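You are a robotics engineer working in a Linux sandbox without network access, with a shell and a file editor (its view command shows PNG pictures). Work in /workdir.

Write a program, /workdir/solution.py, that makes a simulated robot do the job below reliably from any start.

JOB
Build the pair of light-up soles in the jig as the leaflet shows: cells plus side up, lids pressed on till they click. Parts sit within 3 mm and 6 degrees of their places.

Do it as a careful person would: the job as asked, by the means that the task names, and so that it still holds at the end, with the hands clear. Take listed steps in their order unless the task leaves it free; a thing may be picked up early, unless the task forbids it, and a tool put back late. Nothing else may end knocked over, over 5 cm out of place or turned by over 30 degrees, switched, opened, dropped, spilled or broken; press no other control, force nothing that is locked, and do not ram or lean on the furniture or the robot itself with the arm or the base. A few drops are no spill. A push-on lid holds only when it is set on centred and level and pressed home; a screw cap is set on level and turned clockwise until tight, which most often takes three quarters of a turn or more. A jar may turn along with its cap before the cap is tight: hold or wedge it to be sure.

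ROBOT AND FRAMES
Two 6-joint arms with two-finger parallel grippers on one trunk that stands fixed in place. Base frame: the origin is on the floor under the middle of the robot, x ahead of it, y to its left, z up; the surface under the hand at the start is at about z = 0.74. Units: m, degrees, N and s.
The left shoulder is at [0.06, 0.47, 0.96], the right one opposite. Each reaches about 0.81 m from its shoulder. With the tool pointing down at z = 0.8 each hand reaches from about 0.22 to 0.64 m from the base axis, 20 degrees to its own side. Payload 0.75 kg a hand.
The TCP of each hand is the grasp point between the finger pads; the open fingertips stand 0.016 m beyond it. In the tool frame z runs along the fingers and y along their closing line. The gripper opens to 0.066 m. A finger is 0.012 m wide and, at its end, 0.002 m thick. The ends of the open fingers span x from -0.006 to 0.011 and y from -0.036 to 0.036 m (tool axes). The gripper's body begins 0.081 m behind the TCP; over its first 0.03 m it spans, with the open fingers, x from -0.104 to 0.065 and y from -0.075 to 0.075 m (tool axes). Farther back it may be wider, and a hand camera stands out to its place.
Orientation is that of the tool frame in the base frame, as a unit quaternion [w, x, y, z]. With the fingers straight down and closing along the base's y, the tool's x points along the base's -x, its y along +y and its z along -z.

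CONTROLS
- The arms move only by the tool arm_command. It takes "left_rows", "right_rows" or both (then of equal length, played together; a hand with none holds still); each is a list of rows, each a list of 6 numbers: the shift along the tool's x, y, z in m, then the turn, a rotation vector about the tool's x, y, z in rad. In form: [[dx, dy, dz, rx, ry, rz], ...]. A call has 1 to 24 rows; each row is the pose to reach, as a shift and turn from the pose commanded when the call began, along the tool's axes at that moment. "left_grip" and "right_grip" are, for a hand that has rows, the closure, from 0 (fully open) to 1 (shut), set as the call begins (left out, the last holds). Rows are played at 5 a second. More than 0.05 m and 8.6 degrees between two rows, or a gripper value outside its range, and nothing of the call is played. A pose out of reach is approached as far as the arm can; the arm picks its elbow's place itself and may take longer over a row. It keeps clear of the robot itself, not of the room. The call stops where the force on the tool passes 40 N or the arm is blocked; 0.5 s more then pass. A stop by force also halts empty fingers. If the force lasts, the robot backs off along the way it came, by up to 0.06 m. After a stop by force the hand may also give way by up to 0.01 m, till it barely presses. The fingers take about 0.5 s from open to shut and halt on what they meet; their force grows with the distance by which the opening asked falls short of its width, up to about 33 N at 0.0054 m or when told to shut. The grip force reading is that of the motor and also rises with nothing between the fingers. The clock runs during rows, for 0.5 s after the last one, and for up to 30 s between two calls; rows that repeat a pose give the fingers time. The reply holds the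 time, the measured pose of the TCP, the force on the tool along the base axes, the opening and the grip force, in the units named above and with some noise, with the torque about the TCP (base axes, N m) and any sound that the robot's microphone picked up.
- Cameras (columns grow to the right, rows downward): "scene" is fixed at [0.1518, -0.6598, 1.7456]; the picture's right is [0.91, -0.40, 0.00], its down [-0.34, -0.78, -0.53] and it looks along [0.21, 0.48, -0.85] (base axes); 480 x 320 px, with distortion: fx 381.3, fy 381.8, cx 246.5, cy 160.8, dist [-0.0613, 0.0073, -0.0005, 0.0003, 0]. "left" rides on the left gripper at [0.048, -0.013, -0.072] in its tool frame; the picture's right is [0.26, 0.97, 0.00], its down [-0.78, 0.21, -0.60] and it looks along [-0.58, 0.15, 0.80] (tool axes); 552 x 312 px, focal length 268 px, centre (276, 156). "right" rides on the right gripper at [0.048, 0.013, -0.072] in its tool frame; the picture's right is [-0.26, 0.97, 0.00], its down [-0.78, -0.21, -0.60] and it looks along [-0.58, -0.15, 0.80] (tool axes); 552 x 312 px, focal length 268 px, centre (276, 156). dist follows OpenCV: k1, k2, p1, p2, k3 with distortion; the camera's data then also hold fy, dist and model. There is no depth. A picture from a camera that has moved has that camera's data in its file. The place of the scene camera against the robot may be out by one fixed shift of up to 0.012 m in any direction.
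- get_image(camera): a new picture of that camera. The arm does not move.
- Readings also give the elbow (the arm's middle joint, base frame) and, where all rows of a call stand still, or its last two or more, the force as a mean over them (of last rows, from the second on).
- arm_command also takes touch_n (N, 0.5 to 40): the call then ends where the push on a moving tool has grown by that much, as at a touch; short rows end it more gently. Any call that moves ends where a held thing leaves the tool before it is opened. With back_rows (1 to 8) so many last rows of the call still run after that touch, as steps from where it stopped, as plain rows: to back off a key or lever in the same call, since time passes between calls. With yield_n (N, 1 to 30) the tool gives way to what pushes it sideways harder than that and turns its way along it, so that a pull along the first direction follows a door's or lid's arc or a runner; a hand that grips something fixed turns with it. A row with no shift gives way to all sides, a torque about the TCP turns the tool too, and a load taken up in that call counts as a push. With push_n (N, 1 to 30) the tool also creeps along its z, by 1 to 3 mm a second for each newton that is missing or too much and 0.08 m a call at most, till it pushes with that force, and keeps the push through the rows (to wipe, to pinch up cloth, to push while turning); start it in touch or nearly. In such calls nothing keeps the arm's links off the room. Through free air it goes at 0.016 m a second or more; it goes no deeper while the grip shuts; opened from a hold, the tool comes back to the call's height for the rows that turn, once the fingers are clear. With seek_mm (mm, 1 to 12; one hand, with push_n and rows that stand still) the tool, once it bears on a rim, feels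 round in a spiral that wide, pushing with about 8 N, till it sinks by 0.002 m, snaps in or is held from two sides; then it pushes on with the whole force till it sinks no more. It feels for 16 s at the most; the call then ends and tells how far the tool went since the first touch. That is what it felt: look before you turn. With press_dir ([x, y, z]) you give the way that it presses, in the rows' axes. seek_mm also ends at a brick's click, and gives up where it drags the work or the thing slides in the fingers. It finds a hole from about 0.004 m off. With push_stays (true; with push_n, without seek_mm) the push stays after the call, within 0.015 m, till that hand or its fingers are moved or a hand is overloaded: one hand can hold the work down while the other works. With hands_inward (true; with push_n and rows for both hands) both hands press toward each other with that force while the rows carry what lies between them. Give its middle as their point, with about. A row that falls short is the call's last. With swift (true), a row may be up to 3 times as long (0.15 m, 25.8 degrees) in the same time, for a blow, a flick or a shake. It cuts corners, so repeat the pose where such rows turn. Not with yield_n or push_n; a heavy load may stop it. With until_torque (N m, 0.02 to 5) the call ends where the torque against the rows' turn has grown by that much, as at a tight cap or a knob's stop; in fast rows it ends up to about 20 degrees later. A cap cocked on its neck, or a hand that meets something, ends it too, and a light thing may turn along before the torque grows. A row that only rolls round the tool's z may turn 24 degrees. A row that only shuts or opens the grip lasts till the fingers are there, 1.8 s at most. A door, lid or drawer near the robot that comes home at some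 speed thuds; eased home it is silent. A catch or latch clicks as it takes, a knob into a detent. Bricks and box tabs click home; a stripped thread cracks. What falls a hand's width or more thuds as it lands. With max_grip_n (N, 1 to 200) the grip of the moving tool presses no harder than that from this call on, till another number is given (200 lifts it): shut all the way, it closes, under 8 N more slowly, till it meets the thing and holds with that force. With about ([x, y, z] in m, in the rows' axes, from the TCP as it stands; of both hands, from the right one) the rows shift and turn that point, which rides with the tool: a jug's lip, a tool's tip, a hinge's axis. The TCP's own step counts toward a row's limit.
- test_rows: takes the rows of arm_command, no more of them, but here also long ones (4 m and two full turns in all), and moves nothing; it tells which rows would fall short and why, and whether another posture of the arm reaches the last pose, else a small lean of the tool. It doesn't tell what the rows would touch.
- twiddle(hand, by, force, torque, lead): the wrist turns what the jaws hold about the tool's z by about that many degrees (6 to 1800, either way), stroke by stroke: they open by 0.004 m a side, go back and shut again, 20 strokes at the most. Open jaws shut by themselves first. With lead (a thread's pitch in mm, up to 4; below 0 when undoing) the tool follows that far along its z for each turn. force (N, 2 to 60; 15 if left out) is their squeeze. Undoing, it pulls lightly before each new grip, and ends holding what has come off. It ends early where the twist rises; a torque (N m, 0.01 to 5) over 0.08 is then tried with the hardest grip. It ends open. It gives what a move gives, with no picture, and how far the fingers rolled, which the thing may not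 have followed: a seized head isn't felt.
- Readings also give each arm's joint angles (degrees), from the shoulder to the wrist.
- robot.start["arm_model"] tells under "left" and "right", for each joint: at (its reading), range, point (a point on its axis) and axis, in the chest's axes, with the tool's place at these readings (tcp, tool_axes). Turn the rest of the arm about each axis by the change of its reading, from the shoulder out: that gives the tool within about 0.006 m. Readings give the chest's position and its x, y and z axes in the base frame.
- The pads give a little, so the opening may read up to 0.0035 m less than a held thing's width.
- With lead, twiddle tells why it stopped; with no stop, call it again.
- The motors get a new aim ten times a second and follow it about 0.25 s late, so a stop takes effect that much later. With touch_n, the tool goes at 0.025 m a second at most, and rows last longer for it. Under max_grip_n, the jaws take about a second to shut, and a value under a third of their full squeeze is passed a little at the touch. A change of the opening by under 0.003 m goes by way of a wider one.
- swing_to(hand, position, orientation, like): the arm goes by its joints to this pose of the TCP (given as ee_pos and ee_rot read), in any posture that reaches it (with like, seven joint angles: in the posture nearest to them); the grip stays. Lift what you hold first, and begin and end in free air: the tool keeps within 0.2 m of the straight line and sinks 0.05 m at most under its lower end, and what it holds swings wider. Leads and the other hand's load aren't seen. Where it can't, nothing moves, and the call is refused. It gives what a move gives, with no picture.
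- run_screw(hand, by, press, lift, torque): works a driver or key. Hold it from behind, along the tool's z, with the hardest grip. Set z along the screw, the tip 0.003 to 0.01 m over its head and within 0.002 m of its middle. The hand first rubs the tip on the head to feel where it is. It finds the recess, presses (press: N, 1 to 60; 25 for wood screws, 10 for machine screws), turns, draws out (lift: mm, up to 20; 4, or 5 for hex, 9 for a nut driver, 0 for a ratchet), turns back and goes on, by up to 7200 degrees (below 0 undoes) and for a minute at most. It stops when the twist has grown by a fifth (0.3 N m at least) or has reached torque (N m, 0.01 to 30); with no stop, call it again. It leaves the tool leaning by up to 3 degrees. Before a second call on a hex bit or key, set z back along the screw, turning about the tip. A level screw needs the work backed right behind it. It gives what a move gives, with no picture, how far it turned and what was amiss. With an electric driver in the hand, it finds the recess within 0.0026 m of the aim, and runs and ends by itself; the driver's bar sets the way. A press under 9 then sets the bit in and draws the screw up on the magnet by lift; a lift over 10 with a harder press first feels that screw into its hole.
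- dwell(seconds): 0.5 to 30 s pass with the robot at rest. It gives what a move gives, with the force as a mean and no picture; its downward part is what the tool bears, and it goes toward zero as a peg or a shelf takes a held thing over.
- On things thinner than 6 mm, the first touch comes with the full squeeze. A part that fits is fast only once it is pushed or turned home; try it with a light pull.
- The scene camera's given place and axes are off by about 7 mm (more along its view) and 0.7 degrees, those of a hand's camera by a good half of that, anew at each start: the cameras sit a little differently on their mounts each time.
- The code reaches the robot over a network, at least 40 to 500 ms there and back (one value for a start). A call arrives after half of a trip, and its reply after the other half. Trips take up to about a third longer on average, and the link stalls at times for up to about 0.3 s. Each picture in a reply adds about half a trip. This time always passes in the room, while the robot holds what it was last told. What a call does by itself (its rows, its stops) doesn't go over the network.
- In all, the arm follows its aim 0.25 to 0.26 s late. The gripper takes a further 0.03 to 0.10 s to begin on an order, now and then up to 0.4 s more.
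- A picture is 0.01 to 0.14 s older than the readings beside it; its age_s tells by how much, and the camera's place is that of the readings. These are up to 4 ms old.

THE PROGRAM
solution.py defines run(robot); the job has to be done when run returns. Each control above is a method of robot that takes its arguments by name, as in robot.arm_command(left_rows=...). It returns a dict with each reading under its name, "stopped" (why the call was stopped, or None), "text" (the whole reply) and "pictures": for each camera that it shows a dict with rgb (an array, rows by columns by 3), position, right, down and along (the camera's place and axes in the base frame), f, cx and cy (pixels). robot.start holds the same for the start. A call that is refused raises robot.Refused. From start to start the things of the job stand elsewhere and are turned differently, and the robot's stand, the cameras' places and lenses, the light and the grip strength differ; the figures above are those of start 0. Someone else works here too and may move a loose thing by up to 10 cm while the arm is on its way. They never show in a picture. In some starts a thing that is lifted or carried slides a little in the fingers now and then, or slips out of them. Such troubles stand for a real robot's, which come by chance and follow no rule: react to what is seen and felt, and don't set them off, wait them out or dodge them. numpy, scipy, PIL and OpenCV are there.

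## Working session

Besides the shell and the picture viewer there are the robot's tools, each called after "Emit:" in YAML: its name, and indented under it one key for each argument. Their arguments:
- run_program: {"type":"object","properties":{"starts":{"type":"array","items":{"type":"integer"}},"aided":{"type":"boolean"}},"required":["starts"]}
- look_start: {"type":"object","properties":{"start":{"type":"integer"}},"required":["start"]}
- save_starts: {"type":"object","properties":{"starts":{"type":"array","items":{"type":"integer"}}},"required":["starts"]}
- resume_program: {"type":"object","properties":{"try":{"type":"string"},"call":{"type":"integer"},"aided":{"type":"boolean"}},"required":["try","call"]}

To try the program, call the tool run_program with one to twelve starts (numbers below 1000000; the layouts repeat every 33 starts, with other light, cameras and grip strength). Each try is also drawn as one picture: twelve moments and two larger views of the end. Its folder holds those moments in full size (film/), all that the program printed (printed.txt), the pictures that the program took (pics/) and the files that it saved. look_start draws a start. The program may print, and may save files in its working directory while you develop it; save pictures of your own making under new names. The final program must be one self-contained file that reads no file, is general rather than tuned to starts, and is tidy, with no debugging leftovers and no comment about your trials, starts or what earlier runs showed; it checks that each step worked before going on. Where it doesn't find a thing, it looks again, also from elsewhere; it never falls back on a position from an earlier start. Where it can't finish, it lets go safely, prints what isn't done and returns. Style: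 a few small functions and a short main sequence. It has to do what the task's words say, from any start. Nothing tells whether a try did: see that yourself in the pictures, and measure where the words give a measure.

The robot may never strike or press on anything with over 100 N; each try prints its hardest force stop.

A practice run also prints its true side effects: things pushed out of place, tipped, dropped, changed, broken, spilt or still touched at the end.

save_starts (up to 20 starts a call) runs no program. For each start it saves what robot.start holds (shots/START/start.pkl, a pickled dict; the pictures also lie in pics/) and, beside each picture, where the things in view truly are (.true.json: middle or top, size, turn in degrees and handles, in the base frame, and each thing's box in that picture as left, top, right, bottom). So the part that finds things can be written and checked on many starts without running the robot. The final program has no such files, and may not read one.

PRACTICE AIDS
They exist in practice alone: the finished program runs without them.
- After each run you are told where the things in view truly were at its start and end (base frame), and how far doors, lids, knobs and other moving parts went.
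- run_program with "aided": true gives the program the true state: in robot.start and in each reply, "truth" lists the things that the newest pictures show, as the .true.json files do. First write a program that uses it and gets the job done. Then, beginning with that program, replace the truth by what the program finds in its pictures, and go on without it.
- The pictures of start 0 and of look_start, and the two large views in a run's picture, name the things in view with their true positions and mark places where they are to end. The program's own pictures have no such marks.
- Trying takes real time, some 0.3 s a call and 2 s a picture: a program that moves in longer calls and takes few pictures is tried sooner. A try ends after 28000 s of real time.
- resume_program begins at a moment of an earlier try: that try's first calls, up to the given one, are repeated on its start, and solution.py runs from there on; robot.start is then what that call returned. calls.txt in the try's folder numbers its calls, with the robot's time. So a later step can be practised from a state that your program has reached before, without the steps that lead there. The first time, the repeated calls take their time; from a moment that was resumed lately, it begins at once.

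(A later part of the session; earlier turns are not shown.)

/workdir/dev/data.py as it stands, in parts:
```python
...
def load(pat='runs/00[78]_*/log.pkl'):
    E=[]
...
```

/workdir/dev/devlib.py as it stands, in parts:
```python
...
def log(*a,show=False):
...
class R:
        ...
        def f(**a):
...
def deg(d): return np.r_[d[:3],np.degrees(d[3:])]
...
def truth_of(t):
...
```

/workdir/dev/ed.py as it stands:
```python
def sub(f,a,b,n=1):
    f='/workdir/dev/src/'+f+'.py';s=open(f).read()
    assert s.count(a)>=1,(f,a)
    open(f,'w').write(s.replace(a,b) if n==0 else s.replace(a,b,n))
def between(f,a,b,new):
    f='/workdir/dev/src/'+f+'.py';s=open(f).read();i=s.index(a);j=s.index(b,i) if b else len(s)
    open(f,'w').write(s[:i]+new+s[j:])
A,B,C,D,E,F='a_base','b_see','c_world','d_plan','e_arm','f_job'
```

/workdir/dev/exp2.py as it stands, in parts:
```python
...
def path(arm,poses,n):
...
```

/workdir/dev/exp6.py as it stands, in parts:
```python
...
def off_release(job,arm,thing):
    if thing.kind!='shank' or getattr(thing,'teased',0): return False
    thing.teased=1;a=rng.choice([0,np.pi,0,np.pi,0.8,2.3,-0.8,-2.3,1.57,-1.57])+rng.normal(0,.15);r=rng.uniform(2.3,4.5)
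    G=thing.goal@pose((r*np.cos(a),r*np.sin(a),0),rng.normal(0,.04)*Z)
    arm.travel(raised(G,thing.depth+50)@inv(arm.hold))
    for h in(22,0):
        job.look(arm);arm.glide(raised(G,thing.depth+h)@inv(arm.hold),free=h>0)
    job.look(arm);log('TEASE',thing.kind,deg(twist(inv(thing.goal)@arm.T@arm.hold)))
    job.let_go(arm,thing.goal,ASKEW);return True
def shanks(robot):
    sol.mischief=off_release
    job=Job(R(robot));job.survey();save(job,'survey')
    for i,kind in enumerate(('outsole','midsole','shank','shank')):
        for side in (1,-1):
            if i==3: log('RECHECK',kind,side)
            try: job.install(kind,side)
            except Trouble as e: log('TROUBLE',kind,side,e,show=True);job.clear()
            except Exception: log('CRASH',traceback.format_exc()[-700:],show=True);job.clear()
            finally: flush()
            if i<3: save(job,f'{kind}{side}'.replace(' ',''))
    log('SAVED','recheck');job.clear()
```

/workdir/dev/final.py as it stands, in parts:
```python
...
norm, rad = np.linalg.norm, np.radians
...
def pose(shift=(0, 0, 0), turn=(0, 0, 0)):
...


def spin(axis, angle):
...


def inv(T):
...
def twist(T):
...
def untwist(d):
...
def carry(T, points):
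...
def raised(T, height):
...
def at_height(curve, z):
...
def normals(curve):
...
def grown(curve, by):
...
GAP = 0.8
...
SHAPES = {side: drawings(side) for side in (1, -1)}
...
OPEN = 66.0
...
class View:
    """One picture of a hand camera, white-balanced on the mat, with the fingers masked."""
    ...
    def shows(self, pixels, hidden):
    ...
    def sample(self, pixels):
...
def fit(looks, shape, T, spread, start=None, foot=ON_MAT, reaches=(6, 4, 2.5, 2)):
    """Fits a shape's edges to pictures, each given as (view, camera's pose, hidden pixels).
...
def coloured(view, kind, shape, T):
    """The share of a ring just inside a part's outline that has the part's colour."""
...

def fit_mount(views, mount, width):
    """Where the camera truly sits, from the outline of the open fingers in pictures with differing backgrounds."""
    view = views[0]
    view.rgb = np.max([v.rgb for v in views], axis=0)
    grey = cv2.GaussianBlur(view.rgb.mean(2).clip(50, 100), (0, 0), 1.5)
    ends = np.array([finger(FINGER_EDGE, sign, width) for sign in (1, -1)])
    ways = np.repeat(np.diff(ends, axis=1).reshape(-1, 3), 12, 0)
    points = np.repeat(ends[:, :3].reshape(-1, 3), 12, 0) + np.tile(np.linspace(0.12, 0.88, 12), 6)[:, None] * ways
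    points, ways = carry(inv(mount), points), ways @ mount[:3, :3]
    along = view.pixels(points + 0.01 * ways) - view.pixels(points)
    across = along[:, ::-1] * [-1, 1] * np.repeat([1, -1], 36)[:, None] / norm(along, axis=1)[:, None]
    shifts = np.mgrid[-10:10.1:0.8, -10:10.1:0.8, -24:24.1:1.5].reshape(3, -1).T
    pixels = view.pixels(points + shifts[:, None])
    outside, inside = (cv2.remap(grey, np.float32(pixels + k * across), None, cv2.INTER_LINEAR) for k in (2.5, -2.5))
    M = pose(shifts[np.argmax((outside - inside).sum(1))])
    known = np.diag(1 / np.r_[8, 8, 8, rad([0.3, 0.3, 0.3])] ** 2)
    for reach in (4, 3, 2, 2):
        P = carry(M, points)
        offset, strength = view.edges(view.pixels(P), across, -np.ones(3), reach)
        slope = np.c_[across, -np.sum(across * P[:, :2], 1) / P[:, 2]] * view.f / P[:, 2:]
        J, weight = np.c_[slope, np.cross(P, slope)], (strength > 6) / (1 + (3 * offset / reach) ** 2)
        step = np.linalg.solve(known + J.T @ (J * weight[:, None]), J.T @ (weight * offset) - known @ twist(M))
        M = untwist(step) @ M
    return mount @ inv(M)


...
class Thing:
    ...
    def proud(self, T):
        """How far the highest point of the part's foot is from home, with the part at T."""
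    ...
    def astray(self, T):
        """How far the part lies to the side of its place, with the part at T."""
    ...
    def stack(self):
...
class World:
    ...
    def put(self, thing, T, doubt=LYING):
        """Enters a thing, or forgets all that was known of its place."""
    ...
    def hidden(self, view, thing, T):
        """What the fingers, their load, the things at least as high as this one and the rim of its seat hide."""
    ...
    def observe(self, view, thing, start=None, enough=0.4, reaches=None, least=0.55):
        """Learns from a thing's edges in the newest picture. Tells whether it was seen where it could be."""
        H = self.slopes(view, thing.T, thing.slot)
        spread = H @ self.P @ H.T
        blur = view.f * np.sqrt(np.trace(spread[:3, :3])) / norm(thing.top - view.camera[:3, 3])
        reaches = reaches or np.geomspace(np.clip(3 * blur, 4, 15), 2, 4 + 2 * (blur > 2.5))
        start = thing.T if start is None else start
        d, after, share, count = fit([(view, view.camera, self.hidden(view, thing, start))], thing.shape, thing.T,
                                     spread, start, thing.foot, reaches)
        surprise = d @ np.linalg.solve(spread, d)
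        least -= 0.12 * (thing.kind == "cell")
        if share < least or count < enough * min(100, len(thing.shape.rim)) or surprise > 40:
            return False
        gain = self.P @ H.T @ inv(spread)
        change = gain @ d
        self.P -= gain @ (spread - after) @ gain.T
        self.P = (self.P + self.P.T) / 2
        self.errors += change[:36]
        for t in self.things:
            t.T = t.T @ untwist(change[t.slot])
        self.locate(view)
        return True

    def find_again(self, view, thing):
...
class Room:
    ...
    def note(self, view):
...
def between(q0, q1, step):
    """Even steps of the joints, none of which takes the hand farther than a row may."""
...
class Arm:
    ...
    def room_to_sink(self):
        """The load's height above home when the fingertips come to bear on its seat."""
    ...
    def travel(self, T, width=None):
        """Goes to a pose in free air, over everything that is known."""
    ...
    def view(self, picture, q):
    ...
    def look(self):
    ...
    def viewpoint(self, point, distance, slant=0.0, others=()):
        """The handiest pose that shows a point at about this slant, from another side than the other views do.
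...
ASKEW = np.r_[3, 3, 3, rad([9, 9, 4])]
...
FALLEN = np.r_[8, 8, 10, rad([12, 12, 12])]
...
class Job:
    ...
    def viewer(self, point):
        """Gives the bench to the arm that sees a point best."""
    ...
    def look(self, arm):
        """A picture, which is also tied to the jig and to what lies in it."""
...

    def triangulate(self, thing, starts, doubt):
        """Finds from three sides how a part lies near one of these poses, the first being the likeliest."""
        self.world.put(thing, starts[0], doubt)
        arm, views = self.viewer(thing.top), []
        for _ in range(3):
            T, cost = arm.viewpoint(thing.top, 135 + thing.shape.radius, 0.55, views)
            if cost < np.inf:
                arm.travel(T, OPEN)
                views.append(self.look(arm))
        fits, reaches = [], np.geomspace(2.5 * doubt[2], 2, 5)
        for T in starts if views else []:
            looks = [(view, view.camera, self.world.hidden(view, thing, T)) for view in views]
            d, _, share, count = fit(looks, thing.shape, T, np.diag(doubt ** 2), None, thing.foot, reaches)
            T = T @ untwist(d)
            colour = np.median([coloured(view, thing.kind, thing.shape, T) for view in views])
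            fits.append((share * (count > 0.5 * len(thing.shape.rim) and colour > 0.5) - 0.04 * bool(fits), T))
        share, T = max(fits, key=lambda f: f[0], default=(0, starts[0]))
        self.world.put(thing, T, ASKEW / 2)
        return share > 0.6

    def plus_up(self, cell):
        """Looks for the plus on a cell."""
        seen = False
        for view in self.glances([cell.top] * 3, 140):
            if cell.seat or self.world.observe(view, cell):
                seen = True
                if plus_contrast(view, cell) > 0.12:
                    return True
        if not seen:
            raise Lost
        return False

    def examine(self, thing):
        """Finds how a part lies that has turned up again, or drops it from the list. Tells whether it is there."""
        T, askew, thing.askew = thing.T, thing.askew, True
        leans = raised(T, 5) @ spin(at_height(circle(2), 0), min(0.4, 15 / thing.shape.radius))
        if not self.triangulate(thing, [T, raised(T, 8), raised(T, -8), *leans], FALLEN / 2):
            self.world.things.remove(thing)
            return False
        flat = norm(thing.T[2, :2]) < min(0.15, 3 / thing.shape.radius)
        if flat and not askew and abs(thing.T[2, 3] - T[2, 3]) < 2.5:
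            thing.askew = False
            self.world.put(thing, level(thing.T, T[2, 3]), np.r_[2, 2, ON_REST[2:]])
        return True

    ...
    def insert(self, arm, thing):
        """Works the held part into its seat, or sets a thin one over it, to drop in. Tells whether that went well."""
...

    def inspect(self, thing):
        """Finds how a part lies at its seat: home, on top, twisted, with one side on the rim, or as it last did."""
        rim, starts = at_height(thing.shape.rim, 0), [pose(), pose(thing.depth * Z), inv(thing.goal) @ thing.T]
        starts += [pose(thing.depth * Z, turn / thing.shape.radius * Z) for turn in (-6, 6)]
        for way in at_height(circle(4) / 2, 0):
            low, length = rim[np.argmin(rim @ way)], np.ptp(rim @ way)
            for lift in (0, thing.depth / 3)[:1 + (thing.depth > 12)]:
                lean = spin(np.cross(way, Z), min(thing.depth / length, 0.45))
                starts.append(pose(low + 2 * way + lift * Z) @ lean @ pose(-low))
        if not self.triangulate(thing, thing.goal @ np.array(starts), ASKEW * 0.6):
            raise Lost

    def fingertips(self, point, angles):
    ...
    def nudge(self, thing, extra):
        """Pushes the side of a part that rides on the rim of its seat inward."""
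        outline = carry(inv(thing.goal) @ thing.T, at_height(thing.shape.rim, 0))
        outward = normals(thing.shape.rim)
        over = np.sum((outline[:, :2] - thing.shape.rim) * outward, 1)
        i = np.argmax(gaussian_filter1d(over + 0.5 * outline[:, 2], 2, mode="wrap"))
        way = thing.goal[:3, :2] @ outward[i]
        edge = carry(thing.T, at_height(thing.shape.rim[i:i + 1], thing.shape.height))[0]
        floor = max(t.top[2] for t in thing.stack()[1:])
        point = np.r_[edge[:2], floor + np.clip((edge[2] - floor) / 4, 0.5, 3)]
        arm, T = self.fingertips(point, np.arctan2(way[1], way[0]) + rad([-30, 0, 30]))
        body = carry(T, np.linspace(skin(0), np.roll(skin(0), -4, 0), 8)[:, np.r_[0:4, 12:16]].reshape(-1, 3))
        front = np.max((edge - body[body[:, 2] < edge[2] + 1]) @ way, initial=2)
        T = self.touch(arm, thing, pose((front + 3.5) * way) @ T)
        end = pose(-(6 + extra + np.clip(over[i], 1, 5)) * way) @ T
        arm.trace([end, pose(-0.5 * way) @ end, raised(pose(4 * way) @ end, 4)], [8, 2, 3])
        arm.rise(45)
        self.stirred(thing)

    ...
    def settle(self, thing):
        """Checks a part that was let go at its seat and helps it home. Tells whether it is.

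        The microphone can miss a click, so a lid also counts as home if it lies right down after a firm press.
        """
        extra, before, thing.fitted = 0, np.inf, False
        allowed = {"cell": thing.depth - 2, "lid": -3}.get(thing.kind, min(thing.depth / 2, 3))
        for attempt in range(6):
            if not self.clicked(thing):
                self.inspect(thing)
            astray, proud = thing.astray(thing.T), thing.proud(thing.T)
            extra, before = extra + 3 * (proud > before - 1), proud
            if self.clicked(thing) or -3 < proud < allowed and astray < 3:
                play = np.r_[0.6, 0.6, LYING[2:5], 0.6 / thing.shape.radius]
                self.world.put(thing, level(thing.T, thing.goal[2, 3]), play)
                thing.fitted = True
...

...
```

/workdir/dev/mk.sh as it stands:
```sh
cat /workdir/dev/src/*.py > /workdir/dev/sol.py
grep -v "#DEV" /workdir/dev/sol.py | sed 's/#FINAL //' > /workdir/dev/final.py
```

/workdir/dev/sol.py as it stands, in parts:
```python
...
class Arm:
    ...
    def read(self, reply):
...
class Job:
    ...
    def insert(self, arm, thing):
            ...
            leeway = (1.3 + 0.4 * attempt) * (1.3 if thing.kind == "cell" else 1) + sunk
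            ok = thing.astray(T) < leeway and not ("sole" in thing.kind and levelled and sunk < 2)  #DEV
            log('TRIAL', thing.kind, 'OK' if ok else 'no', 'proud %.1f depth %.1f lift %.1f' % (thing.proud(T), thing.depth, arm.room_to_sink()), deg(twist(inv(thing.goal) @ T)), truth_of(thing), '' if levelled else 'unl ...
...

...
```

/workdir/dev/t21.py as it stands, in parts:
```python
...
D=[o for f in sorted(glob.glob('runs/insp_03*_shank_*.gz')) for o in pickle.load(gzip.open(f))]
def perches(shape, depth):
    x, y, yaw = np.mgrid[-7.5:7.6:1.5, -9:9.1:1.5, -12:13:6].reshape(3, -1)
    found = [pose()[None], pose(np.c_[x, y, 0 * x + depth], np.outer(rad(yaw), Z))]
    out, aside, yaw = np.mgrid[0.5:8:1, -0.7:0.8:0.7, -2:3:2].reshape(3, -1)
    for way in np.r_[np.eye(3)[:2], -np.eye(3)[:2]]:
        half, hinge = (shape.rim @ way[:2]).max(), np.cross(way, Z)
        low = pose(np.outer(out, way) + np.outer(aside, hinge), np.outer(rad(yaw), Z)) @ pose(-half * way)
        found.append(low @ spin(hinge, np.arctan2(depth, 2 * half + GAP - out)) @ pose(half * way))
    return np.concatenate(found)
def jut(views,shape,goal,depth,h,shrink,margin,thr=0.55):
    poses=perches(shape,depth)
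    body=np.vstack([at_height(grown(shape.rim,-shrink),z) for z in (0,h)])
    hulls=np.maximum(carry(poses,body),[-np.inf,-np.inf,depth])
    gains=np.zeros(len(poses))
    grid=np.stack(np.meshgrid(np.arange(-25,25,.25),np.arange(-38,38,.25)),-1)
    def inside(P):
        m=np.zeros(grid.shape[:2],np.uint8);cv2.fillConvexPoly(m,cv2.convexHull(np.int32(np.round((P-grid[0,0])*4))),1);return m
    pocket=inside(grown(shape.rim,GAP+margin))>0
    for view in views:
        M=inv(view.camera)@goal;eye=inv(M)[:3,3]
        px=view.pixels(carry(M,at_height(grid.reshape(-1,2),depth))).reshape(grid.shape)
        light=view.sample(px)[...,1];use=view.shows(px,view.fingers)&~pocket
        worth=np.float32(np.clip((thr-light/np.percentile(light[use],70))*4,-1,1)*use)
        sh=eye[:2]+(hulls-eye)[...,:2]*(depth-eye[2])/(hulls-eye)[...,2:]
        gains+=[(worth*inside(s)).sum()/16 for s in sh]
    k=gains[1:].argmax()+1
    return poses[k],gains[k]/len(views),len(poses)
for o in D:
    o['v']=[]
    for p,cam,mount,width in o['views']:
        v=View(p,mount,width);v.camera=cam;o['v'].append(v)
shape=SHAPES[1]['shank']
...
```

View /workdir/v/a.png

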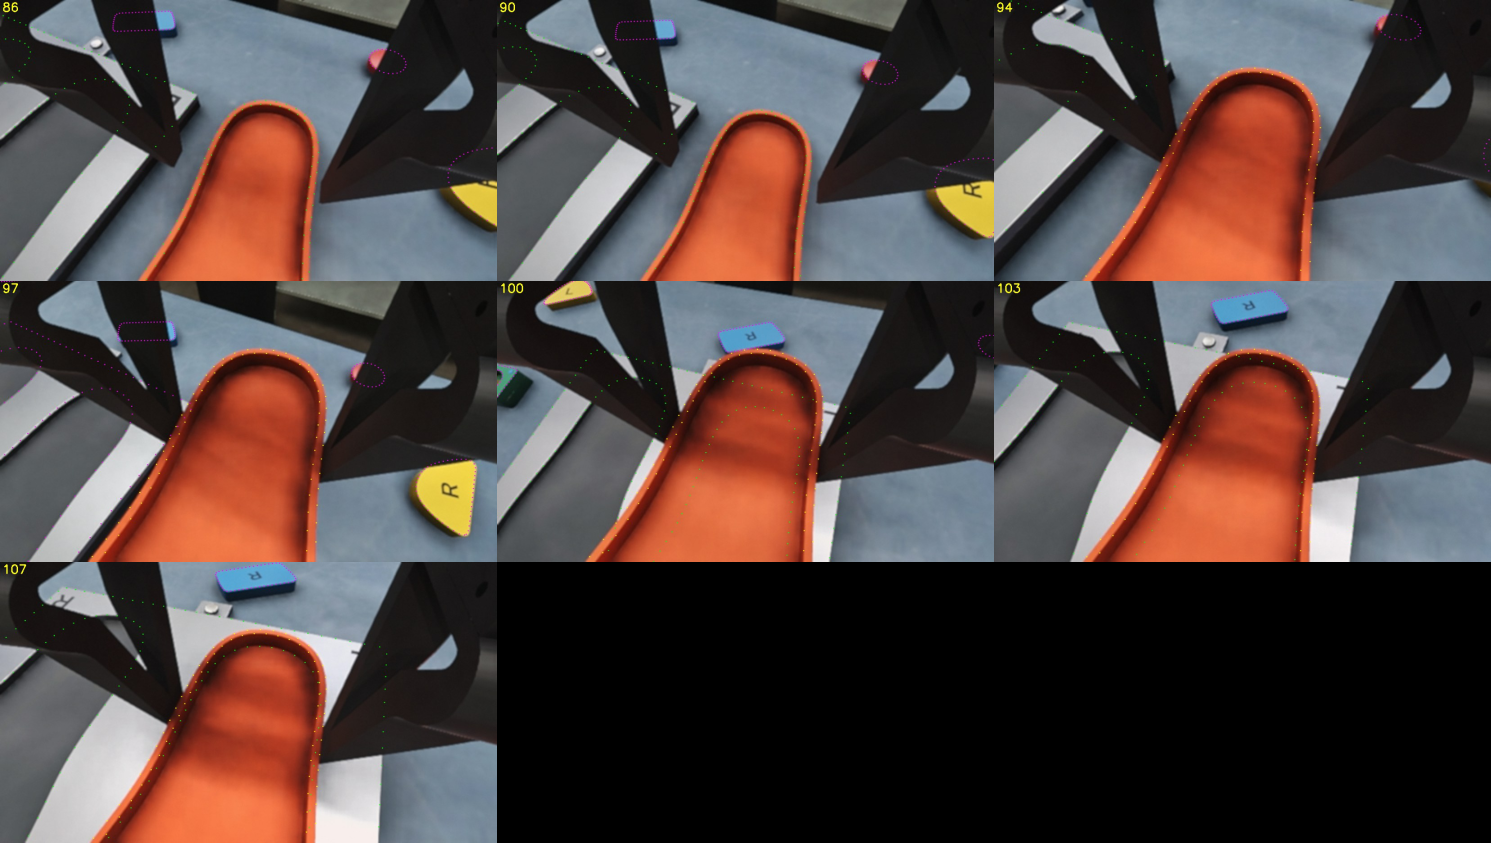

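```bash
cd /workdir; cat > dev/e27.py <<'E'
import sys;sys.path.insert(0,'/workdir/dev')
from ed import *
sub(B,'''def fit_mount(''','''def perches(shape, depth):
    """The poses, against home, in which a flat part can lie on top of its pocket or with one side on the rim."""
    x, y, yaw = np.mgrid[-7.5:7.6:1.5, -9:9.1:1.5, -12:13:6].reshape(3, -1)
    found = [pose(at_height(np.c_[x, y], depth), np.outer(rad(yaw), Z))]
    out, aside, yaw = np.mgrid[0.5:8, -0.7:0.8:0.7, -2:3:2].reshape(3, -1)
    for way in np.r_[np.eye(3)[:2], -np.eye(3)[:2]]:
        half, hinge = (shape.rim @ way[:2]).max(), np.cross(way, Z)
        low = pose(np.outer(out, way) + np.outer(aside, hinge), np.outer(rad(yaw), Z)) @ pose(-half * way)
        found.append(low @ spin(hinge, np.arctan2(depth, 2 * half + GAP - out)) @ pose(half * way))
    return np.concatenate(found)


def jutting(view, thing, poses):
    """How many square mm more of dark than of light a part would cover around its pocket, in poses against home."""
    rim, M = thing.shape.rim, inv(view.camera) @ thing.goal
    grid = np.stack(np.meshgrid(np.arange(-25, 25, 0.25), np.arange(-38, 38, 0.25)), -1)

    def within(points):
        corners = cv2.convexHull(np.int32(np.round(4 * (points - grid[0, 0]))))
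        return cv2.fillConvexPoly(np.zeros(grid.shape[:2], np.uint8), corners, 1) > 0

    pixels = view.pixels(carry(M, at_height(grid.reshape(-1, 2), thing.depth))).reshape(grid.shape)
    light, around = view.sample(pixels)[..., 1], view.shows(pixels, view.fingers) & ~within(grown(rim, GAP + 0.3))
    dark = np.clip(2.2 - 4 * light / max(np.percentile(light, 75), 1), -1, 1) * around
    body, eye = np.vstack([at_height(grown(rim, -0.2), z) for z in (0, thing.shape.height - 0.5)]), inv(M)[:3, 3]
    rays = np.maximum(carry(poses, body), [-np.inf, -np.inf, thing.depth]) - eye
    outlines = eye[:2] + rays[..., :2] * (thing.depth - eye[2]) / rays[..., 2:]
    return np.array([dark[within(outline)].sum() / 16 for outline in outlines])


def fit_mount(''')
between(F,'''    def triangulate(self''','''    def plus_up(''','''    def surround(self, thing, T, doubt):
        """Pictures from three sides of a part that lies near this pose."""
        self.world.put(thing, T, doubt)
        arm, views = self.viewer(thing.top), []
        for _ in range(3):
            hand, cost = arm.viewpoint(thing.top, 135 + thing.shape.radius, 0.55, views)
            if cost < np.inf:
                arm.travel(hand, OPEN)
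                views.append(self.look(arm))
        return views

    def triangulate(self, views, thing, starts, doubt):
        """Finds how a part lies near one of these poses, the first being the likeliest. Tells whether it does."""
        fits, reaches = [], np.geomspace(2.5 * doubt[2], 2, 5)
        for T in starts if views else []:
            looks = [(view, view.camera, self.world.hidden(view, thing, T)) for view in views]
            d, _, share, count = fit(looks, thing.shape, T, np.diag(doubt ** 2), None, thing.foot, reaches)
            T = T @ untwist(d)
            colour = np.median([coloured(view, thing.kind, thing.shape, T) for view in views])
            fits.append((share * (count > 0.5 * len(thing.shape.rim) and colour > 0.5) - 0.04 * bool(fits), T))
            if len(fits) == 1: log('colour', thing.kind, colour)  #DEV
        share, T = max(fits, key=lambda f: f[0], default=(0, starts[0]))
        note('inspect', thing.kind, thing.side, starts, [(v.n, v.camera, v.arm.mount, v.arm.width) for v in views], thing.seat and thing.goal, truth_of(thing))  #DEV
        log('inspect', thing.kind, np.array([f[0] * 10 for f in fits]), deg(twist(inv(starts[0]) @ T)), 'proud', thing.seat and thing.proud(T), truth_of(thing))  #DEV
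        self.world.put(thing, T, ASKEW / 2)
        return share > 0.6

''')
sub(F,'''        if not self.triangulate(thing, [T, raised(T, 8), raised(T, -8), *leans], FALLEN / 2):
''','''        views = self.surround(thing, T, FALLEN / 2)
        if not self.triangulate(views, thing, [T, raised(T, 8), raised(T, -8), *leans], FALLEN / 2):
''')
sub(F,'''        if not self.triangulate(thing, thing.goal @ np.array(starts), ASKEW * 0.6):
            raise Lost
''','''        views = self.surround(thing, thing.goal, ASKEW * 0.6)
        if thing.shape.dark and self.perched(views, thing):
            return
        if not self.triangulate(views, thing, thing.goal @ np.array(starts), ASKEW * 0.6):
            raise Lost
''')
sub(F,'''    def inspect(self, thing):''','''    def perched(self, views, thing):
        """Finds whether and how a dark part juts out of its pocket, whose rim looks just like its own edge."""
        poses = perches(thing.shape, thing.depth)
        areas = sum((jutting(view, thing, poses) for view in views), np.zeros(len(poses)))
        log('PERCH', areas.max() / 3, deg(twist(poses[areas.argmax()])), truth_of(thing))  #DEV
        if areas.max() > 5 * len(views):
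            note('inspect', thing.kind, thing.side, None, [(v.n, v.camera, v.arm.mount, v.arm.width) for v in views], thing.goal, truth_of(thing))  #DEV
            self.world.put(thing, thing.goal @ poses[areas.argmax()], ASKEW / 2)
            return True
        return False

    def inspect(self, thing):''')
sub(F,'''{"cell": thing.depth - 2, "lid": -3}.get(thing.kind, min(thing.depth / 2, 3))''','''{"heel light": 3, "cell": thing.depth - 2, "lid": -3}.get(thing.kind, 2)''')
between(F,'''            ok = thing.astray(T) < leeway''','''                return True
            allowance[:2]''','''            riding = "sole" in thing.kind and levelled and sunk < min(2, thing.depth - arm.room_to_sink() - 1.5)
            log('TRIAL', thing.kind, 'OK' if thing.astray(T) < leeway and not riding else 'no', 'proud %.1f depth %.1f lift %.1f' % (thing.proud(T), thing.depth, arm.room_to_sink()), deg(twist(inv(thing.goal) @ T)), truth_of(thing), '' if levelled else 'unlevelled')  #DEV
            if thing.astray(T) < leeway and not riding:
''')
sub(F,'''        i = np.argmax(gaussian_filter1d(over + 0.5 * outline[:, 2], 2, mode="wrap"))
''','''        i = np.argmax(sum(gaussian_filter1d(over + 0.5 * outline[:, 2], blur, mode="wrap") for blur in (2, 5)))
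''')
E
python3 dev/e27.py; sh dev/mk.sh; cat > dev/t22.py <<'E'
import sys,glob,re;sys.path.insert(0,'/workdir/dev')
from devlib import *
from types import SimpleNamespace as NS
D=[o for f in sorted(glob.glob(f'runs/insp_{sys.argv[1]}_shank_*.gz')) for o in pickle.load(gzip.open(f))]
shape=SHAPES[1]['shank'];poses=perches(shape,5.85);H=[];t0=time.process_time()
for o in D:
    V=[]
    for p,cam,mount,width in o['views']:
        v=View(p,mount,width);v.camera=cam;V.append(v)
    t=NS(shape=shape,goal=o['goal'],depth=5.85)
    a=sum(jutting(v,t,poses) for v in V)/3;T=poses[a.argmax()]
    if 'z24-33' in o['truth']: H.append(a.max());continue
    outline=carry(T,at_height(shape.rim,0));outward=normals(shape.rim);over=np.sum((outline[:,:2]-shape.rim)*outward,1)
    I=[np.argmax(sum(gaussian_filter1d(over+0.5*outline[:,2],b,mode='wrap') for b in bl)) for bl in ((2,),(2,5),(5,))]
    print(o['run'][-3:],o['n'],'%.0f'%a.max(),deg(twist(T)),[shape.rim[i].round().tolist() for i in I],outward[I[1]])
print(np.sort(H)[-5:],(time.process_time()-t0)/len(D))
E
python3 dev/t22.py 031; grep -n "triangulate" dev/final.py; awk 'length>120' dev/final.py
```

```text
133 487 18 [-0.  -2.3  3.  -8.7 -0.2  2. ] [[-1.0, -20.0], [0.0, -20.0], [2.0, -20.0]] [ 0. -1.]
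133 502 18 [-0.  -2.3  3.  -8.7 -0.2  2. ] [[-1.0, -20.0], [0.0, -20.0], [2.0, -20.0]] [ 0. -1.]
134 250 62 [-3.7  0.   3.4  0.  25.4  0. ] [[-8.0, 1.0], [-8.0, -1.0], [-8.0, -1.0]] [-1. -0.]
134 268 61 [-3.7  0.   3.4  0.  25.4  0. ] [[-8.0, 1.0], [-8.0, -1.0], [-8.0, -1.0]] [-1. -0.]
134 352 60 [-0.  -3.3  3.1 -9.  -0.2  2. ] [[-1.0, -20.0], [0.0, -20.0], [0.0, -20.0]] [ 0. -1.]
136 240 72 [ 0.7 -6.2  3.4 -9.7  0.2 -2. ] [[0.0, -20.0], [0.0, -20.0], [0.0, -20.0]] [ 0. -1.]
136 254 64 [-0.7 -5.2  3.3 -9.5  0.   0. ] [[-1.0, -20.0], [-1.0, -20.0], [-1.0, -20.0]] [ 0. -1.]
136 270 72 [ 0.7 -5.2  3.3 -9.5 -0.2  2. ] [[0.0, -20.0], [2.0, -20.0], [2.0, -20.0]] [-0. -1.]
136 323 42 [-1.9  0.7  3.   0.4 22.2 -2. ] [[-8.0, -13.0], [-8.0, -8.0], [-8.0, -5.0]] [-1. -0.]
136 348 68 [ 0.7 -6.2  3.4 -9.7 -0.2  2. ] [[0.0, -20.0], [0.0, -20.0], [2.0, -20.0]] [ 0. -1.]
138 556 69 [0.  5.2 3.3 9.5 0.2 2. ] [[0.0, 20.0], [0.0, 20.0], [-1.0, 20.0]] [0. 1.]
138 578 90 [0.  5.2 3.3 9.5 0.2 2. ] [[0.0, 20.0], [0.0, 20.0], [-1.0, 20.0]] [0. 1.]
139 228 25 [ 0.7  3.3  3.1  9.  -0.2 -2. ] [[0.0, 20.0], [2.0, 20.0], [2.0, 20.0]] [-0.  1.]
139 244 13 [0.  2.3 3.  8.7 0.2 2. ] [[0.0, 20.0], [-1.0, 20.0], [-1.0, 20.0]] [0. 1.]
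141 309 165 [-3.  -4.5  5.8  0.   0.   0. ] [[-5.0, -20.0], [-5.0, -20.0], [-7.0, -19.0]] [-0.2 -1. ]
141 324 172 [-3.  -4.5  5.8  0.   0.   0. ] [[-5.0, -20.0], [-5.0, -20.0], [-7.0, -19.0]] [-0.2 -1. ]
144 290 25 [-0.7 -2.3  3.  -8.7  0.   0. ] [[-1.0, -20.0], [-3.0, -20.0], [-3.0, -20.0]] [ 0. -1.]
144 305 14 [-0.  -2.3  3.  -8.7 -0.2  2. ] [[-1.0, -20.0], [0.0, -20.0], [2.0, -20.0]] [ 0. -1.]
145 257 116 [-3.   4.5  5.8  0.   0.   0. ] [[-5.0, 20.0], [-5.0, 20.0], [-7.0, 19.0]] [-0.2  1. ]
145 272 145 [-3.   4.5  5.8  0.   0.   0. ] [[-5.0, 20.0], [-5.0, 20.0], [-7.0, 19.0]] [-0.2  1. ]
145 290 42 [0.  4.2 3.2 9.2 0.2 2. ] [[0.0, 20.0], [0.0, 20.0], [-1.0, 20.0]] [0. 1.]
145 336 21 [ 0.7 -2.3  3.  -8.7  0.   0. ] [[2.0, -20.0], [2.0, -20.0], [2.0, -20.0]] [-0. -1.]
147 262 62 [ 0.7 -3.3  3.1 -9.   0.2 -2. ] [[2.0, -20.0], [0.0, -20.0], [0.0, -20.0]] [ 0. -1.]
[-1.5 -1.5 -1.5 -1.4 -0.8] 0.6903609525
1338:    def triangulate(self, views, thing, starts, doubt):
1368:        if not self.triangulate(views, thing, [T, raised(T, 8), raised(T, -8), *leans], FALLEN / 2):
1643:        if not self.triangulate(views, thing, thing.goal @ np.array(starts), ASKEW * 0.6):
```

```bash
cd /workdir; python3 - <<'E'
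import sys;sys.path.insert(0,'/workdir/dev')
from ed import *
sub(F,'''        i = np.argmax(sum(gaussian_filter1d(over + 0.5 * outline[:, 2], blur, mode="wrap") for blur in (2, 5)))
''','''        i = np.argmax(gaussian_filter1d(over + 0.5 * outline[:, 2], 2, mode="wrap"))
''')
s=open('dev/exp6.py').read()
s=s.replace("('outsole','midsole','shank','shank')","('outsole','midsole','ball cushion','shank','shank')").replace('i==3','i==4').replace('i<3','i<4').replace('rng.uniform(2.3,4.5)','rng.uniform(2.8,5)')
open('dev/exp6.py','w').write(s)
E
sh dev/mk.sh; cat > solution.py <<'E'
import sys; sys.path.insert(0,'/workdir/dev')
from exp6 import *
def run(robot):
    shanks(robot)
E
```

```text
(no output)
```

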